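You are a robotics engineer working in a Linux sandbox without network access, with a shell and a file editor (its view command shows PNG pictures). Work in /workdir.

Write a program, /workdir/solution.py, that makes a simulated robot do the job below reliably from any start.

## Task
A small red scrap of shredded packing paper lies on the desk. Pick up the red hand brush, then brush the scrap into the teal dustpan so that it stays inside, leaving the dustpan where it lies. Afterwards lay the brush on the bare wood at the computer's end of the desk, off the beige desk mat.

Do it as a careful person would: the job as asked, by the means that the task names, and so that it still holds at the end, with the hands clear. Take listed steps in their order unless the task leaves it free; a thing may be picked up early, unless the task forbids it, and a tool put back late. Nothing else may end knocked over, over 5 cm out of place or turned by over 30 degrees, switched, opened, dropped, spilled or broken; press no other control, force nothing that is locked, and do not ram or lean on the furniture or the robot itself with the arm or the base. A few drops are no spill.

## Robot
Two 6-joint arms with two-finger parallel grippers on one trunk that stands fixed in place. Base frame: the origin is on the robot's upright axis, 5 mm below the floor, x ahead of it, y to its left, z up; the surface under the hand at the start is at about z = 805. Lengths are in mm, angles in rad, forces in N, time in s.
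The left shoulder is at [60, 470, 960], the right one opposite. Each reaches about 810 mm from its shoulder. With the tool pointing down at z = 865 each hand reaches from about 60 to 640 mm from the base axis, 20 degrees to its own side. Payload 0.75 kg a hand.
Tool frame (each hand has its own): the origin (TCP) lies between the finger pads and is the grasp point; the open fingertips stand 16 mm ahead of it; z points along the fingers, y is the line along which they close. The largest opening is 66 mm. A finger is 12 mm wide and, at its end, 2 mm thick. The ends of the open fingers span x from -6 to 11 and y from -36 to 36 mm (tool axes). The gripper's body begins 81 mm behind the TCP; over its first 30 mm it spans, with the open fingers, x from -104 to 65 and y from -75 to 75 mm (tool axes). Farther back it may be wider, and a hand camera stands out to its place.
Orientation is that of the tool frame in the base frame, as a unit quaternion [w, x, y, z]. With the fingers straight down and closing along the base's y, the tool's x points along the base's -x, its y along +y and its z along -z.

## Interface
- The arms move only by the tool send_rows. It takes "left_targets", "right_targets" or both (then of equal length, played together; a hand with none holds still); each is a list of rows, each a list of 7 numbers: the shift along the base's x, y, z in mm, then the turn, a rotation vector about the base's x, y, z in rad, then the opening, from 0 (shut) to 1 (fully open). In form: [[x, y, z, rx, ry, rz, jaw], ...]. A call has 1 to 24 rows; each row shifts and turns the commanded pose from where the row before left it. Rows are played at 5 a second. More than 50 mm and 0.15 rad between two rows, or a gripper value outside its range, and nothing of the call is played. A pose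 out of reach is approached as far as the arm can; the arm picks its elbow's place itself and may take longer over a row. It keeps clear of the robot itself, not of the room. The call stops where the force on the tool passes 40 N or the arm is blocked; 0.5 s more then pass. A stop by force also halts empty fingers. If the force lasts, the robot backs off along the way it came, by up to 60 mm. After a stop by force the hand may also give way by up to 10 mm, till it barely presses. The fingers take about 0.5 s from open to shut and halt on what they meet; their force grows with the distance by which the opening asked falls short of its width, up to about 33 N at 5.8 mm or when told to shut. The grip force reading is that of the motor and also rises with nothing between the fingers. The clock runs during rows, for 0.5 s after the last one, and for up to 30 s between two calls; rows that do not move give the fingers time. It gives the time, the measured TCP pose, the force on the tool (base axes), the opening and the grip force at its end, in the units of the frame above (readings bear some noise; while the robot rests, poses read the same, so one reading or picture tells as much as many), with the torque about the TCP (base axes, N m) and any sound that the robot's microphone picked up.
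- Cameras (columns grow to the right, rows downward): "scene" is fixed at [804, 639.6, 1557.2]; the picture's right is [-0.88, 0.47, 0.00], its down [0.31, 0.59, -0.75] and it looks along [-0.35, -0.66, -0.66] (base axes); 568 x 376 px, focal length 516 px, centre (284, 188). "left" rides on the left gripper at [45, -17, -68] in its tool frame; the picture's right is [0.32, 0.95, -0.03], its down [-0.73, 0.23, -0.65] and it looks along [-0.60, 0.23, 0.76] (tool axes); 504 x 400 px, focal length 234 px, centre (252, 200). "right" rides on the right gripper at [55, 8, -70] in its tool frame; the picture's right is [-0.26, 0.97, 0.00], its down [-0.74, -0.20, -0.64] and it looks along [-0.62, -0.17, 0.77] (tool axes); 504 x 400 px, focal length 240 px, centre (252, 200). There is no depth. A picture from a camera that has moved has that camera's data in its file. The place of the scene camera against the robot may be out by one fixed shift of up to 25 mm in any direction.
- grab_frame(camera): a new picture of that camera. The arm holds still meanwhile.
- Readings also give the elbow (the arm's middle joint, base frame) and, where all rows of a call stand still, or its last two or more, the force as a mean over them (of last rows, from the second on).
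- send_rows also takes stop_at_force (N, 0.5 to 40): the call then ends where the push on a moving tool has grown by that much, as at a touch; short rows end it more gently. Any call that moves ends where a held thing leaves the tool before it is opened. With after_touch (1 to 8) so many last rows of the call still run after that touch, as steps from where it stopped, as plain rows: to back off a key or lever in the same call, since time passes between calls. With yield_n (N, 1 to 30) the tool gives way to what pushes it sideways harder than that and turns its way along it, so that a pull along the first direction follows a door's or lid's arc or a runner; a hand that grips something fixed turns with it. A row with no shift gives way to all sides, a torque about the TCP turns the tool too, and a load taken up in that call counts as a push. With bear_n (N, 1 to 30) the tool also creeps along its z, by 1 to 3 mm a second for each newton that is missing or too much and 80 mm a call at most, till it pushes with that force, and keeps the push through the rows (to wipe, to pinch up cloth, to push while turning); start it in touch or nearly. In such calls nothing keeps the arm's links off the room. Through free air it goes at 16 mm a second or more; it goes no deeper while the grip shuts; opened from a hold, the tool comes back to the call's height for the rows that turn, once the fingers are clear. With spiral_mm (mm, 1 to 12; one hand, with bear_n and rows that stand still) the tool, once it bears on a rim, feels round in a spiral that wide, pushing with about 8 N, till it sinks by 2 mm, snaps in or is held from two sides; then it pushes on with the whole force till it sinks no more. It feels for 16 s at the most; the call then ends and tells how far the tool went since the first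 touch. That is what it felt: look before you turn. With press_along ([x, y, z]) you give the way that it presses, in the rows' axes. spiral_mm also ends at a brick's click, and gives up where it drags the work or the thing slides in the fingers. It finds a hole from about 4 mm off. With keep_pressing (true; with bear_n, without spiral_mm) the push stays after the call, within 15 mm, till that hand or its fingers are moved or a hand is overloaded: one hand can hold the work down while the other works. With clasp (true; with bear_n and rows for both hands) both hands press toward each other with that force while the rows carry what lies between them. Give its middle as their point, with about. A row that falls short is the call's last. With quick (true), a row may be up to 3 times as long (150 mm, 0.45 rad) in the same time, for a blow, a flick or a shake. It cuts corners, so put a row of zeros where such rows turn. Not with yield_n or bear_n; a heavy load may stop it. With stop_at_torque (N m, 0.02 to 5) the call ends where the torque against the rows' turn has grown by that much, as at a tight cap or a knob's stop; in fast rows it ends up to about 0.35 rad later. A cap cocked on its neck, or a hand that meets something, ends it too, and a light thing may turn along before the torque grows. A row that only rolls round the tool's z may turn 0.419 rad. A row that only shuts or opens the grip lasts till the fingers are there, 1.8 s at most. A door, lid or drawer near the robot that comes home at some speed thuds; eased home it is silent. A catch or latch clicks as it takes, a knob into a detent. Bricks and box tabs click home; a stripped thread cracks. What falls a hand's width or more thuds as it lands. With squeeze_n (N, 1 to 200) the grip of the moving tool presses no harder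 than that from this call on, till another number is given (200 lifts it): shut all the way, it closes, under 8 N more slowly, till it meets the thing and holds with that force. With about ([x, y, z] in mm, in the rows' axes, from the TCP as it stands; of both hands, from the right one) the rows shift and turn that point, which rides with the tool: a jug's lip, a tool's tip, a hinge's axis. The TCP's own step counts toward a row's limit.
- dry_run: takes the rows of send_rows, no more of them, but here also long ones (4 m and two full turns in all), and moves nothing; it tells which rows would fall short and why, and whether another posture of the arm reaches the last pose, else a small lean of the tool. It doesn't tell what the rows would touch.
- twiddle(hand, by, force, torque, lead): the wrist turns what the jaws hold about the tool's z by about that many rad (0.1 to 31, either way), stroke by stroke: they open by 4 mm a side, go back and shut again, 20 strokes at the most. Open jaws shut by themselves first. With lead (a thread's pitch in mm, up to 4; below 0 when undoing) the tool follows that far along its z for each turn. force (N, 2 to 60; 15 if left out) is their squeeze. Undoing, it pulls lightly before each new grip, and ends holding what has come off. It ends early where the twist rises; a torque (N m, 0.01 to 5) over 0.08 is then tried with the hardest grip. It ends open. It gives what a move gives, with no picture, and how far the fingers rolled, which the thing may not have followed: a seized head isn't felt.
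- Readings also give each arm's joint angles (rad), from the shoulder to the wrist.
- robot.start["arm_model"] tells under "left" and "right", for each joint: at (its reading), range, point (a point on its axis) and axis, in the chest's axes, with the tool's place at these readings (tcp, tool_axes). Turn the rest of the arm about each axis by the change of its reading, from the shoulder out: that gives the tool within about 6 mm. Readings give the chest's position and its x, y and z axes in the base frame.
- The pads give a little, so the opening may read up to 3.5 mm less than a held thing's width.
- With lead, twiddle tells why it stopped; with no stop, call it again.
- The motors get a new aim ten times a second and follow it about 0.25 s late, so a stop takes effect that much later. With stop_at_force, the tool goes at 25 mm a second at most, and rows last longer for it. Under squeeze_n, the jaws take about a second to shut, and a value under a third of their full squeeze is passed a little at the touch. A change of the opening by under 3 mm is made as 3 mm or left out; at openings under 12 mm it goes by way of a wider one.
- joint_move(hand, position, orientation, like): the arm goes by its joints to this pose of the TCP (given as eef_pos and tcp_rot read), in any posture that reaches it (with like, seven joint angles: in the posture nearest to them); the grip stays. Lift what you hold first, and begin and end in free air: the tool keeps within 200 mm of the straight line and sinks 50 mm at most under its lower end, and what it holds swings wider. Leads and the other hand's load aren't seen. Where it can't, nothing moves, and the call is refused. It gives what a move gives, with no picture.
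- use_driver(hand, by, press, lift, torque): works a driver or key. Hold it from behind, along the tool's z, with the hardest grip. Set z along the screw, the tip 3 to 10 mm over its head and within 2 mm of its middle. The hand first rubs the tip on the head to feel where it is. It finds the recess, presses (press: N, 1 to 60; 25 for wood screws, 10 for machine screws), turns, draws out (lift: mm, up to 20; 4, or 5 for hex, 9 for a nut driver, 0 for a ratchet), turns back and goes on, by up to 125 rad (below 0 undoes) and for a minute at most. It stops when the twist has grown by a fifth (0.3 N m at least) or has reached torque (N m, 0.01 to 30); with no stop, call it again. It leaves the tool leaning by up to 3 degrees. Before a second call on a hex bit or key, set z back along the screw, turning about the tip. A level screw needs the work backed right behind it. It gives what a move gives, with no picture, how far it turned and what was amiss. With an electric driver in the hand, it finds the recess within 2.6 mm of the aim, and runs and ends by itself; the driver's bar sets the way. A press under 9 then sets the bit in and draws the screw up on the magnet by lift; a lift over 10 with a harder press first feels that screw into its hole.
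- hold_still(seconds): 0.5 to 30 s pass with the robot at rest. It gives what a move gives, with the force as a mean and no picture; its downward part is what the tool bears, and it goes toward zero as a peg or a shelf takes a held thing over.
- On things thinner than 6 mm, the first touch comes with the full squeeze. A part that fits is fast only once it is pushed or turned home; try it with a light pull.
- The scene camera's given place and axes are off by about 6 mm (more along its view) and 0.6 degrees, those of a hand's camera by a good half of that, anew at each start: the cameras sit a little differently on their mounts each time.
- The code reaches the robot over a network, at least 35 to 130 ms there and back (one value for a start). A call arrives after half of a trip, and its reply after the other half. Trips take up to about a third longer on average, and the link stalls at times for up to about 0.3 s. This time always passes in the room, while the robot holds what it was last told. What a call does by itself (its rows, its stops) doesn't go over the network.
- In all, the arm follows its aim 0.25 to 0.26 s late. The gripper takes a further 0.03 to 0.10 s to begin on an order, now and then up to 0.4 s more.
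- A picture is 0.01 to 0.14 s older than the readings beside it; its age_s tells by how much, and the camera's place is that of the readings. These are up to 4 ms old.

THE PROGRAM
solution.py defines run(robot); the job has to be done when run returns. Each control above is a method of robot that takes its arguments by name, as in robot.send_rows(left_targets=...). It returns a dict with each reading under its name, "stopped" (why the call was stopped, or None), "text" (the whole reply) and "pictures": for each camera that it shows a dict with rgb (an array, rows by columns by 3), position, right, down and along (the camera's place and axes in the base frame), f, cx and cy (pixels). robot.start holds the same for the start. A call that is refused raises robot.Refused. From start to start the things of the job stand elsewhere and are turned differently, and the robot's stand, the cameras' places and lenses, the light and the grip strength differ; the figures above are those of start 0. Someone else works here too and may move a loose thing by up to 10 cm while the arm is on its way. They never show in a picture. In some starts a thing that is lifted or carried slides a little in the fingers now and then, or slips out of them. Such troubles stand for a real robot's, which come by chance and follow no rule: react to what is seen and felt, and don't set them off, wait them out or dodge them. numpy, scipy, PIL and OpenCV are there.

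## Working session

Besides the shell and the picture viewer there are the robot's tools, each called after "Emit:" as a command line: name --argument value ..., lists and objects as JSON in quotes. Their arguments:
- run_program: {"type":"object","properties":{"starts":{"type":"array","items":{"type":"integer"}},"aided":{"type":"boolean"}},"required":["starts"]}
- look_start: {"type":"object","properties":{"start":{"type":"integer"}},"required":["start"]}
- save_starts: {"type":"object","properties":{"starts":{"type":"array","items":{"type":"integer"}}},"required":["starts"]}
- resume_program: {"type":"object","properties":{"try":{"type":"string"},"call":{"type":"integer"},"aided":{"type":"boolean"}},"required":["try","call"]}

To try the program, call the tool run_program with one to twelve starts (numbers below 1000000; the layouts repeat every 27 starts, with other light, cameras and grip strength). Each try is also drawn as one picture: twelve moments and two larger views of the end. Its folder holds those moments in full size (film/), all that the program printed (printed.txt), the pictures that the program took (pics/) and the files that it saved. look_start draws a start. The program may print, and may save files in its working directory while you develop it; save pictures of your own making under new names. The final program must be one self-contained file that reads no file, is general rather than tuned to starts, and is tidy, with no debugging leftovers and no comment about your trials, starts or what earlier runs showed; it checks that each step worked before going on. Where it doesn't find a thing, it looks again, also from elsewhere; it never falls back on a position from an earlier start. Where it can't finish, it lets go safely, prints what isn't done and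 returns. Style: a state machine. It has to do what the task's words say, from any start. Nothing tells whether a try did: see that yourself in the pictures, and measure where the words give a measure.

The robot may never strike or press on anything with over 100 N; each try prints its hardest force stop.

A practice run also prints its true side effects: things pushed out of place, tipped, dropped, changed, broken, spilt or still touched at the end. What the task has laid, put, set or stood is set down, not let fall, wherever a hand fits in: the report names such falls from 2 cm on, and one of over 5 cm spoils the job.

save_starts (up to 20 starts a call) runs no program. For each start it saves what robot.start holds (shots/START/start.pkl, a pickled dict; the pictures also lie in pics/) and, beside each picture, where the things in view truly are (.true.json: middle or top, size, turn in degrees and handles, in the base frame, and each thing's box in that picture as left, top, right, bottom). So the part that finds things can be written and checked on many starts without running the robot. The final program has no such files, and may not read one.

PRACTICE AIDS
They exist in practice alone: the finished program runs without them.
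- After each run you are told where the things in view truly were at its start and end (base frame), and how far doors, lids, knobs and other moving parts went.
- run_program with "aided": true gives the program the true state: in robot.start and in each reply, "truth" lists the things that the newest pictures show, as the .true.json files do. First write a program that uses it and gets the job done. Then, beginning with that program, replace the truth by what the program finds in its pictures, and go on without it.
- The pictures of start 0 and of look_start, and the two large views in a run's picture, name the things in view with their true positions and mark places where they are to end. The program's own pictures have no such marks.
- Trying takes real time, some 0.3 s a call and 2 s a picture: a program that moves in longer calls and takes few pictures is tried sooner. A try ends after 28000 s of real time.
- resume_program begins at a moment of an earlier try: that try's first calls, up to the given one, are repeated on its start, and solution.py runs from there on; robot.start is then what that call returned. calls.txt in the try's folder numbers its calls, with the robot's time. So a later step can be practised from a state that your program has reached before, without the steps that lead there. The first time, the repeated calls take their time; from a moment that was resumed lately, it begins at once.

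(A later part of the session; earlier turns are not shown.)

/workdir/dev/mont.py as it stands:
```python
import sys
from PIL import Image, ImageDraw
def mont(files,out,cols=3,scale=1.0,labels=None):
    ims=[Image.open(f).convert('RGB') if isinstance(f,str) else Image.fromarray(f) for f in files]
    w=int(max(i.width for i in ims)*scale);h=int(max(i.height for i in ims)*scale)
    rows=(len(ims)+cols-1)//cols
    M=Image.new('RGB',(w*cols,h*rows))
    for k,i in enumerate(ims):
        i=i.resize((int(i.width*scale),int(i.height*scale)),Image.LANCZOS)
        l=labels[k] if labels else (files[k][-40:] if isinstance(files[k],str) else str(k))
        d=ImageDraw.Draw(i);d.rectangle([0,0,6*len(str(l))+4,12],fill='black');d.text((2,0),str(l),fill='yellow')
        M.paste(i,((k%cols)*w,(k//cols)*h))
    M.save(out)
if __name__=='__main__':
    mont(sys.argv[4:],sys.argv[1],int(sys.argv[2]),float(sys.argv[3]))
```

```bash
cd /workdir && ls dev && cat dev/spy.py dev/build.py dev/sub.py dev/log.sh dev/e10.py dev/tw.py
```

```text
__pycache__
again.py
build.py
cal.py
camp.py
crops.pkl
crops.py
data
data.py
e1.py
e10.py
e11.py
e12.py
e13.py
e14.py
e15.py
e16.py
e17.py
e18.py
e19.py
e2.py
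e20.py
e21.py
e22.py
e23.py
e24.py
e25.py
e3.py
e4.py
e5.py
e6.py
e7.py
e8.py
e9.py
ex.py
good_050.py
hook.py
kin.py
lag.py
lay.py
log.sh
m.png
m1.png
m2.png
mont.py
paths.py
pc.py
pics.py
pm.py
po.py
rake.py
rect.py
res.py
rig.py
rl.py
shape.py
spy.py
sub.py
sweep.py
truth.py
tw.py
vlib.py
wlib.py
xlib.py
ylib.py
zlib_.py
"wraps the program for development: logs replies, prints comparisons with the truth"
import pickle,time,traceback,os,signal
import numpy as np
def wrap(G):
    real=G['run'];Job=G['Job'];World=G['World'];Planner=G['Planner']
    L=[];T={};out=[];J={}
    i=lambda v:' '.join('%d'%round(float(k)) for k in np.ravel(v))
    def say(*a): out.append(' '.join(map(str,a)))
    def note(o):
        tr=o.get('truth') or []
        if isinstance(tr,dict): tr=tr['things']
        for t in tr: T[t['name']+('_top' if 'top' in t else '')]=t
        if 't' in o: J['t']=o['t']
    class R:
        def __init__(s,r): s.r=r;s.start=r.start;s.Refused=r.Refused;L.append(dict(r.start));note(r.start)
        def __getattr__(s,n):
            f=getattr(s.r,n)
            def g(**k):
                signal.alarm(0)
                if time.time()-J['t0']>2400 or len(L)>420: raise SystemError('watchdog: too long')
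                o=f(**k);signal.alarm(240);d={a:b for a,b in o.items() if a!='pictures'};d['call']=(n,k)
                if n=='grab_frame': d['cam']=k['camera'];d['pic']=dict(o['pictures'][k['camera']])
                L.append(d);note(o)
                if o.get('stopped'): say('   STOP',len(L)-1,o['stopped'][:150])
                return o
            return g
    def tpan():
        P=T['dustpan'];return np.r_[P['centre'][:2]+171.5*G['direction'](P['yaw']),P['yaw']+180]
    def rel(p):
        x,y,h=tpan();return (np.array(p[:2])-[x,y])@G['direction']([h,h+90]).T
    def status(job):
        w=job.world;s=''
        if 'dustpan' in T and 'paper shred' in T:
            J.setdefault('p0',np.r_[T['dustpan']['centre'][:2],T['dustpan']['yaw']]);S=T['paper shred']
            s+=' TRUE S[%s a%d t%d] dpan[%s]'%(i(rel(S['centre'])),(S['yaw']-tpan()[2])%180,S['tilt'],i(G['wrap'](np.r_[T['dustpan']['centre'][:2],T['dustpan']['yaw']]-J['p0'])))
            if 'hand brush' in T and 'brush' in w.known and 'pan' in w.known:
                B=T['hand brush'];P=w.pose('brush');c=G['apply'](P,[-138,0,39])
                s+=' berr[%s z%d y%.1f]'%(i(w.in_pan(c)-rel(B['centre'])),round(c[2]-w.desk-B['centre'][2]+T['standing desk right end_top']['top'][2]),G['wrap'](G['bearing'](P[:,0])-w['pan'][2]-B['yaw']+tpan()[2]))
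        return s
    def state(n):
        f=getattr(Job,n)
        def g(job):
            J['job']=job;say('%s @%d t%d'%(n.upper(),len(L)-1,J.get('t',0)))
            try: r=f(job)
            except G['Trouble'] as e: say('   TROUBLE',e,status(job));raise
            w=job.world
            if n in('find_scrap','peek','uncover','survey','inspect','recover'): say('   ->',('S[%s]'%i(w.in_pan(job.scrap.place)) if job.scrap else ''),status(job),('grip['+i(w['grip'])+'] w%.1f'%job.left.width if w.held else ''))
            return r
        g.__name__=n;setattr(Job,n,g)
    names=list(Job.__dict__);
    for n in names[names.index('survey'):]:
        if callable(Job.__dict__[n]) and n not in('after_trouble','decide'): state(n)
    m=World.measure;srch=World.search;ln=World.learn
    def learn(w,v,*a):
        pre={t:m(w,t,v)[0] for t in sorted(w.known)};J['s']=[];r=ln(w,v,*a)
        say('    pic',len(L)-1,v.hand[0],''.join(sorted(x[0] for x in r)),*['%s(%d %.2f %.1f)'%(t[0],f.hits,f.agreement,f.surprise) for t,f in pre.items()],*J['s'],*(['sc[%s L%d c%.2f d%d]'%(i(w.in_pan(c.place)),2*G['length'](c.half),c.contrast,G['length'](w.camera(v)[:3,3]-np.r_[c.place,w.desk])) for c in w.scraps(v)] if w.mat else []))
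        return r
    def search(w,t,v):
        r=srch(w,t,v)
        if r[0]: J['s'].append('found-%s(%d %.2f %.1f)'%(t[0],r[0].hits,r[0].agreement,r[0].surprise))
        return r
    World.learn=learn;World.search=search
    rt=Planner.route
    def route(p,s):
        t=time.time();c,ch=rt(p,s);ST=G['STYLES']
        say('    plan %.1f %.1fs'%(c,time.time()-t),*['| phi%d/%d h%d p%d ->[%s]'%(*ST[k.style,:2],k.start[2],k.start[3],i(p.world.in_pan(k.target))) for k in ch[:1]],'+%d'%(len(ch)-1))
        return c,ch
    Planner.route=route
    def run(robot):
        def bark(*a): raise SystemError('watchdog: stuck')
        J['t0']=time.time();signal.signal(signal.SIGALRM,bark);signal.alarm(240)
        try: real(R(robot))
        except BaseException: say(traceback.format_exc()[-700:])
        finally:
            signal.alarm(0);pickle.dump(L,open('log.pkl','wb'));open('spy.txt','w').write('\n'.join(out)+'\n')
            print('strokes',sum(l.startswith('SWEEP') for l in out),'troubles',sum('TROUBLE' in l for l in out),'t',J.get('t'),'wall',int(time.time()-J['t0']),'cpu',int(time.process_time()));print(out[-1][:110])
    return run
import glob,sys,shutil
src=''.join(open(f).read() for f in sorted(glob.glob('/workdir/src/*.py')))
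open('/workdir/dev/sweep.py','w').write(src)
if 'final' in sys.argv: open('/workdir/solution.py','w').write(src)
elif 'dev' in sys.argv: open('/workdir/solution.py','w').write(src+open('/workdir/dev/hook.py').read())
def sub(f,a,b):
    import glob
    f=f if '.' in f else glob.glob(f'/workdir/src/*{f}*')[0]
    s=open(f).read();assert s.count(a)==1,(f,s.count(a),a);open(f,'w').write(s.replace(a,b))
def cut(f,a,z,b):
    import glob
    f=f if '.' in f else glob.glob(f'/workdir/src/*{f}*')[0]
    s=open(f).read();assert s.count(a)==1,(f,s.count(a),a);i=s.index(a);k=s.index(z,i+1) if z else len(s);open(f,'w').write(s[:i]+b+s[k:])
grep -E '^   (->|TROUBLE|STOP| plan)|^UNCOVER|^PEEK|^LAY|^REGRIP|^TAKE' /workdir/runs/$1/spy.txt | sed 's/berr.*//; s/ dpan\[0 0 0\]//; s/^ *//; s/ TRUE S/T/; s/ [0-9.]*s |//' | head -${2:-40} | tr '\n' ' ' | sed 's/plan/\n plan/g' | cut -c1-210; echo
from tw import *
import time
ims=[];ss=list(map(int,sys.argv[1:])) or list(range(27))
for s in ss:
    w,S=world(s);p=Planner(w);t=time.time();c,ch=p.route(S);im=sketch(w)
    print(s,'%.1f %.1fs'%(c,time.time()-t),w.in_pan(S.place).round(),*['| phi%d/%d h%d p%d >%d,%d a%d'%(*STYLES[k.style,:2],k.start[2],k.start[3],*w.in_pan(k.target).round(),(k.lie-w['pan'][2])%180) for k in ch])
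    for k in ch: stance(im,k.start,(0,180,0));stance(im,k.end,(0,0,255));cv2.arrowedLine(im,F(k.scrap),F(k.target),(255,0,0),2)
    ims.append(im)
mont(ims,'/workdir/dev/m.png',min(7,len(ss)),.35 if len(ss)>8 else .6,ss)
"worlds from truth, and plan drawings"
from rl import *
from truth import truth,start
def world(s):
    T=truth(s);r=Rb();r.start=start(s);arms={h:Arm(r,h) for h in('left','right')};w=World(arms)
    D=T['standing desk right end_top'];a=D['yaw']+90;o=np.array(D['top'][:2]);ex,ey=direction([a,a+90])
    w.reset('desk',D['top'][2]);P=true_pan(T);w.reset('pan',[*P[:2,3],bearing(P[:,0])]);B=true_brush(T);w.reset('brush',[*B[:2,3],bearing(B[:,0]),2])
    w.front=Edge(ex,o@ex-262);w.mat=Edge(-ey,-o@ey-220);w.back=Edge(-ex,-o@ex-250);w.flank=Edge(-ey,-o@ey+88);w.shelf=Edge(-ex,-o@ex-215);w.end=Edge(ey,o@ey-215)
    if 'keycap box' in T:
        b=T['keycap box'];c=np.array(b['centre'][:2]);e=direction([b['yaw'],b['yaw']-90]);w.back=Edge(e[1],c@e[1]+b['size'][1]/2);w.flank=Edge(e[0],c@e[0]+b['size'][0]/2)
    w.reset('grip',[-253,0,64,0,0]);S=T['paper shred']
    return w,Scrap(np.array(S['centre'][:2]),12*direction(S['yaw']))
F=lambda p:(int(400-p[1]),int(850-p[0]))
def sketch(w):
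    im=np.full((750,800,3),255,np.uint8)
    for e in(w.front,w.mat,w.back,w.end):
        c=e.inward*e.offset;t=e.inward[::-1]*[1,-1]*2000;cv2.line(im,F(c-t),F(c+t),(0,0,0),1)
    for l in([[0,122],[205,122],[205,-122],[0,-122]],[[205,12],[342,12],[342,-12],[205,-12]]): cv2.polylines(im,[np.array([F(p) for p in w.from_pan(l)])],False,(0,150,150),3)
    cv2.polylines(im,[np.array([F(p) for p in w.from_pan([[0,122],[0,-122]])])],False,(0,150,150),1)
    return im
def stance(im,c,col): cv2.line(im,F(c[:2]),F(c[:2]-150*direction(c[2])),col,2);cv2.line(im,F(c[:2]),F(c[:2]-253*direction(c[2])),col,1)
```

```bash
cd /workdir && ls && nproc && cat dev/pc.py dev/e25.py dev/e22.py dev/again.py dev/ex.py dev/truth.py
```

```text
dev
pics
runs
shots
solution.py
src
start0
2
"montage by spy call number: pc.py scale cols run:n,n,n run:n ..."
import numpy as np,cv2,sys,pickle
ims=[]
for a in sys.argv[3:]:
    r,ns=a.split(':');L=pickle.load(open(f'/workdir/runs/{r}/log.pkl','rb'))
    for n in ns.split(','):
        im=cv2.resize(np.asarray(L[int(n)]['pic']['rgb'],np.uint8)[...,::-1],(504,400));cv2.putText(im,r.split('start')[1]+':'+n,(2,18),0,.7,(0,255,255),2);ims.append(im)
c=int(sys.argv[2]);ims+=[ims[0]*0]*(-len(ims)%c);k=float(sys.argv[1])
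cv2.imwrite('/workdir/dev/m.png',cv2.resize(np.vstack([np.hstack(ims[i:i+c]) for i in range(0,len(ims),c)]),None,fx=k,fy=k,interpolation=cv2.INTER_AREA))
import pickle,sys,glob
from sweep import *
np.set_printoptions(precision=2,suppress=True,linewidth=200)
for f in sorted(sum((glob.glob(f'../runs/{a}*/log.pkl') for a in sys.argv[1:]),[])):
    L=pickle.load(open(f,'rb'));mx=0;q=[]
    for n,d in enumerate(L):
        if 'left_joint angles' not in d: continue
        mx=max(mx,length(d['left_contact_force']));q.append([d['left_joint angles'][3],d['left_joint angles'][5],d['right_joint angles'][3],d['right_joint angles'][5]])
        for k in d:
            if 'out of reach' in k:
                h=k.split()[0];print(f[8:20],n,k[:5],d[k],np.array(d[h+'_joint angles']),np.round(d['left_eef_pos']),np.round(d['right_eef_pos']),len(d['call'][1][h+'_targets']))
    print(f[8:20],'maxF',round(mx),'min elbow/wrist L,R',np.min(q,0))
from tw import *
for s in (2,3,13,16,19,23,24,25):
    w,S=world(s);p=Planner(w);T=truth(s)
    K=[k for k in T if 'keycap' in k or 'box' in k]
    b=T[K[0]] if K else None
    ax=wrap(w['pan'][2]-180);D=T['standing desk right end_top']
    o='%d desk %s %d pan %s ax %d S %s'%(s,np.round(D['top']),D['yaw']+90,w['pan'][:2].round(),ax,w.in_pan(S.place).round())
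    if b:
        c=np.array(b['centre'][:2]);e=direction([b['yaw'],b['yaw']+90]);cs=w.in_pan(np.array([c+e[0]*i*b['size'][0]/2+e[1]*j*b['size'][1]/2 for i in(-1,1) for j in(-1,1)]))
        o+=' box '+str(cs[np.argsort(-cs[:,0])[:2]].round().tolist())
    print(o,'end',w.end.room(w.lip()[1]).round())
    for lean,reach in((22,578),(15,578)):
        r=[];p.REACH=reach
        for v in(-100,-70,-40,-10,20,50,80):
            hs=np.arange(-110,0,1.0);pl=w.from_pan([-12,v])+18*direction(hs)+27*direction(hs+90);an=np.c_[hs,0*hs+3,0*hs+lean]
            k=p.hand_risks(pl,an).min(-1)<2.5
            r.append(int(hs[k][0]-ax+90) if k.any() else None)
        print('   lean',lean,reach,r)
"rebuild a Job from the log of a run, at the moment that a resumed robot starts from"
import pickle,numpy as np
def rebuild(G,robot,run):
    globals().update({k:v for k,v in G.items() if not k.startswith('__') and k!='run'})
    L=pickle.load(open(f'/workdir/runs/{run}/log.pkl','rb'));now=robot.start
    class F: start=L[0]
    job=Job(F);w=job.world;A=job.left;closed=False
    for v in job.views: w.learn(v)
    for n,d in enumerate(L[1:],1):
        name,k=d['call']
        if 'pic' in d:
            job.views.append(View(d['cam'],d['pic'],job.arms));w.learn(job.views[-1])
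            if w.mat: job.scrap=job.sighting(job.views[-1:]) or job.scrap
            if abs(d.get('t',-9)-now['t'])<.051: break
            continue
        for h,a in job.arms.items():
            a.read(d)
            for row in k.get(h+'_targets',[]): a.command=advance(a.command,np.array(row[:6]));a.jaw=row[6]
            if d['stopped'] and h+'_targets' in k: a.command=a.measured
        if A.jaw==0 and not w.mat: w.map_desk(job.views)
        if not w.held and 15<A.width<26:
            t=(np.linalg.inv(w.pose('brush'))@w.tool('left',A.joints))[:3,3];w.reset('grip',[t[0],0,t[2],0,0]);w.held=True
        if closed and A.jaw==1:
            if w.held: P=w.pose('brush');w.held=False;w.reset('brush',[*P[:2,3],bearing(P[:,0]),0])
            w.loosen('brush',[30,30,5,1])
        closed=A.jaw==0
        if abs(d['t']-now['t'])<.051: break
    else: raise SystemError('no such moment')
    for a in job.arms.values():
        a.robot=robot;a.aim=a.joints;e=a.inverse(a.command,a.joints)[0]-a.joints;a.trend=np.clip(e/a.PLAY,-1,1);a.bias=.5*(e-a.trend*a.PLAY)
    job.robot=robot;job.log=L[:n+1]
    return job
"helpers for experiments on a rebuilt job"
import sys;sys.path.insert(0,'/workdir/dev')
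import sweep,again
from sweep import *
np.set_printoptions(precision=1,suppress=True,linewidth=200)
T={}
class R:
    def __init__(s,r): s.r=r;s.start=r.start;s.Refused=r.Refused;s.note(r.start)
    def note(s,o):
        for t in o.get('truth') or []: T[t['name']+('_top' if 'top' in t else '')]=t
    def __getattr__(s,n):
        def g(**k): o=getattr(s.r,n)(**k);s.note(o);return o
        return g
i=lambda v:' '.join('%d'%round(float(k)) for k in np.ravel(v))
def P(): return np.r_[T['dustpan']['centre'][:2],T['dustpan']['yaw']]
def S():
    p=P();o=p[:2]+171.5*direction(p[2]);s=T['paper shred'];return np.r_[(s['centre'][:2]-o)@direction([p[2]+180,p[2]+270]).T,(s['yaw']-p[2])%180,s['tilt']]
def begin(robot,run):
    job=again.rebuild(vars(sweep),R(robot),run)
    for d in job.log: job.robot.note(d)
    return job
def st(job,u,v,h,p,l): return np.r_[job.world.from_pan([u,v]),h,p,l]
def TIP():
    B=T['hand brush'];t=B['centre']+attitude(B['yaw'],B['tilt'])@[138,0,-39];p=P();o=p[:2]+171.5*direction(p[2])
    return np.r_[(t[:2]-o)@direction([p[2]+180,p[2]+270]).T,t[2]-T['dustpan']['foot_top_z'][0],B['yaw'],B['tilt']]
import json,pickle
import numpy as np
def truth(s):
    T={}
    for c in ['scene','left','right']:
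        j=json.load(open(f'/workdir/shots/{s}/pics/000_{c}.true.json'))
        for t in j['things']:
            n=t['name']+('_top' if 'top' in t else '')
            T.setdefault(n,dict(t))
            if 'box' in t: T[n]['box_'+c]=t['box']
    return T
def start(s): return pickle.load(open(f'/workdir/shots/{s}/start.pkl','rb'))
if __name__=='__main__':
  names=set()
  import os
  for s in sorted(map(int,os.listdir('/workdir/shots'))):
    T=truth(s);d=start(s);names|=set(T)
    f=lambda t:(t.get('centre',t.get('top')),t['size'],t['yaw'])
    print(s,'B',*f(T['hand brush']),T['hand brush']['tilt'],'S',*f(T['paper shred']),'P',*f(T['dustpan_top']),'D',*f(T['standing desk right end_top']))
  print(names)
```

```bash
cd /workdir/dev && cat rl.py && time python e10.py 2 3 13 16 19 23 24 25
```

```text
"replay logs"
import sys,pickle;sys.path.insert(0,'/workdir/dev')
import sweep
from sweep import *
from mont import mont
np.set_printoptions(precision=1,suppress=True,linewidth=200)
class Rb: pass
def things(d):
    tr=d.get('truth') or []
    if isinstance(tr,dict): tr=tr['things']
    return {t['name']+('_top' if 'top' in t else ''):t for t in tr}
def load(run):
    L=pickle.load(open(f'/workdir/runs/{run}/log.pkl','rb'));st=int(run.split('start')[1])
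    r=Rb();r.start=L[0];arms={h:Arm(r,h) for h in('left','right')};V=[];T={}
    for d in L:
        T.update(things(d))
        if 'left_eef_pos' in d: last=d
        pics={d['cam']:d['pic']} if 'pic' in d else d.get('pictures') or {}
        for c,p in pics.items():
            if c=='scene': continue
            for a in arms.values(): a.read(last)
            v=View(c,p,arms);v.T=dict(T);v.raw=p['rgb'];v.width=last['left_grip_width'];V.append(v)
    return arms,V
def true_pan(T):
    P=T['dustpan'];z=T['standing desk right end_top']['top'][2];return frame(attitude(P['yaw']+180),[*(P['centre'][:2]+171.5*direction(P['yaw'])),z])
def true_brush(T):
    B=T['hand brush'];return frame(attitude(B['yaw']),[*(B['centre'][:2]+138*direction(B['yaw'])),B['centre'][2]-39])
def draw(v,poses):
    im=cv2.resize(v.raw,None,fx=2,fy=2)
    for c,col in(('teal',(0,255,0)),('red',(255,255,0))):
        for p in v.outlines[c][0]: cv2.circle(im,tuple((p*2+.5).round().astype(int)),1,col,-1)
    for n,P in poses.items():
        for c,k in SHAPES[n]: cv2.polylines(im,[cv2.convexHull((v.project(apply(P,k))*2+.5).round().astype(np.int32))],True,(255,0,255),1)
    return im
def errs(w,T,held=False):
    o=[]
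    for n,f in(('pan',true_pan),('brush',true_brush)):
        if n in w.known and not(held and n=='brush'):
            d=difference(w.pose(n),f(T));o.append(np.r_[d[:3],np.degrees(d[5])].round(1))
    return o
def edge_errs(w,T):
    D=T['standing desk right end_top'];R=attitude(D['yaw']+90)[:2,:2];P=lambda x,y:np.array(D['top'][:2])+R@[x,y]
    sh=w.pose('pan')@np.linalg.inv(true_pan(T));P2=lambda x,y:apply(sh,[*P(x,y),D['top'][2]])
    return np.array([w.front.room(P2(-262,-100)),w.front.room(P2(-262,200)),w.mat.room(P2(-190,220)),w.mat.room(P2(200,220)),w.back.room(P2(250,-50)),w.back.room(P2(250,100))]).round()
2 13.0 16.2s [376. -89.] | phi112/88 h-63 p4 >300,-178 a37 | phi88/88 h-89 p4 >180,-178 a92 | phi0/0 h-6 p12 >-22,-160 a84 | phi-15/-15 h-67 p12 >-48,8 a23 | phi-100/-100 h-68 p2 >115,45 a23
3 45.4 7.9s [410. -62.] | phi100/100 h-68 p4 >255,-178 a177 | phi0/0 h-11 p12 >-15,-146 a83 | phi-66/-66 h-29 p17 >-15,-45 a83 | phi-66/-66 h-65 p14 >24,8 a119 | phi-112/-88 h-50 p4 >115,45 a134
13 23.7 15.8s [ 381. -144.] | phi88/88 h-88 p4 >180,-178 a101 | phi0/0 h-18 p12 >-32,-146 a81 | phi-66/-66 h-41 p17 >-15,-8 a81 | phi-112/-112 h-64 p4 >115,24 a125
16 18.9 11.3s [ 346. -239.] | phi15/15 h-48 p12 >255,-178 a41 | phi8/8 h-14 p12 >-22,-146 a75 | phi-15/-15 h-70 p12 >-32,-24 a19 | phi-66/-66 h-43 p14 >-15,24 a19 | phi-100/-100 h-60 p2 >115,70 a19
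19 16.2 15.3s [347. -47.] | phi88/88 h-75 p6 >255,-70 a106 | phi88/88 h0 p10 >255,-178 a106 | phi0/0 h-5 p12 >-22,-160 a86 | phi-15/-15 h-68 p12 >-48,8 a23 | phi-100/-100 h-69 p2 >115,45 a23
23 28.9 21.5s [ 413. -102.] | phi88/88 h-83 p4 >255,-178 a117 | phi0/0 h-24 p12 >-15,-160 a86 | phi-66/-66 h-37 p17 >-32,-24 a86 | phi-88/-88 h-50 p10 >-15,8 a86 | phi-124/-100 h-69 p2 >115,24 a131
24 11.6 12.3s [ 306. -140.] | phi88/88 h-53 p4 >255,-178 a60 | phi0/0 h-5 p12 >-22,-160 a86 | phi-15/-15 h-68 p12 >-48,8 a23 | phi-100/-100 h-69 p2 >115,45 a23
25 52.0 4.2s [398.  -4.] | phi88/88 h-37 p6 >255,-178 a142 | phi0/0 h-6 p12 >-15,-146 a83 | phi-22/-22 h-68 p12 >-15,8 a22 | phi-22/-22 h-57 p12 >-22,45 a32 | phi-124/-100 h-56 p2 >115,45 a32
real	1m45.657s
user	1m35.049s
sys	0m5.446s
```

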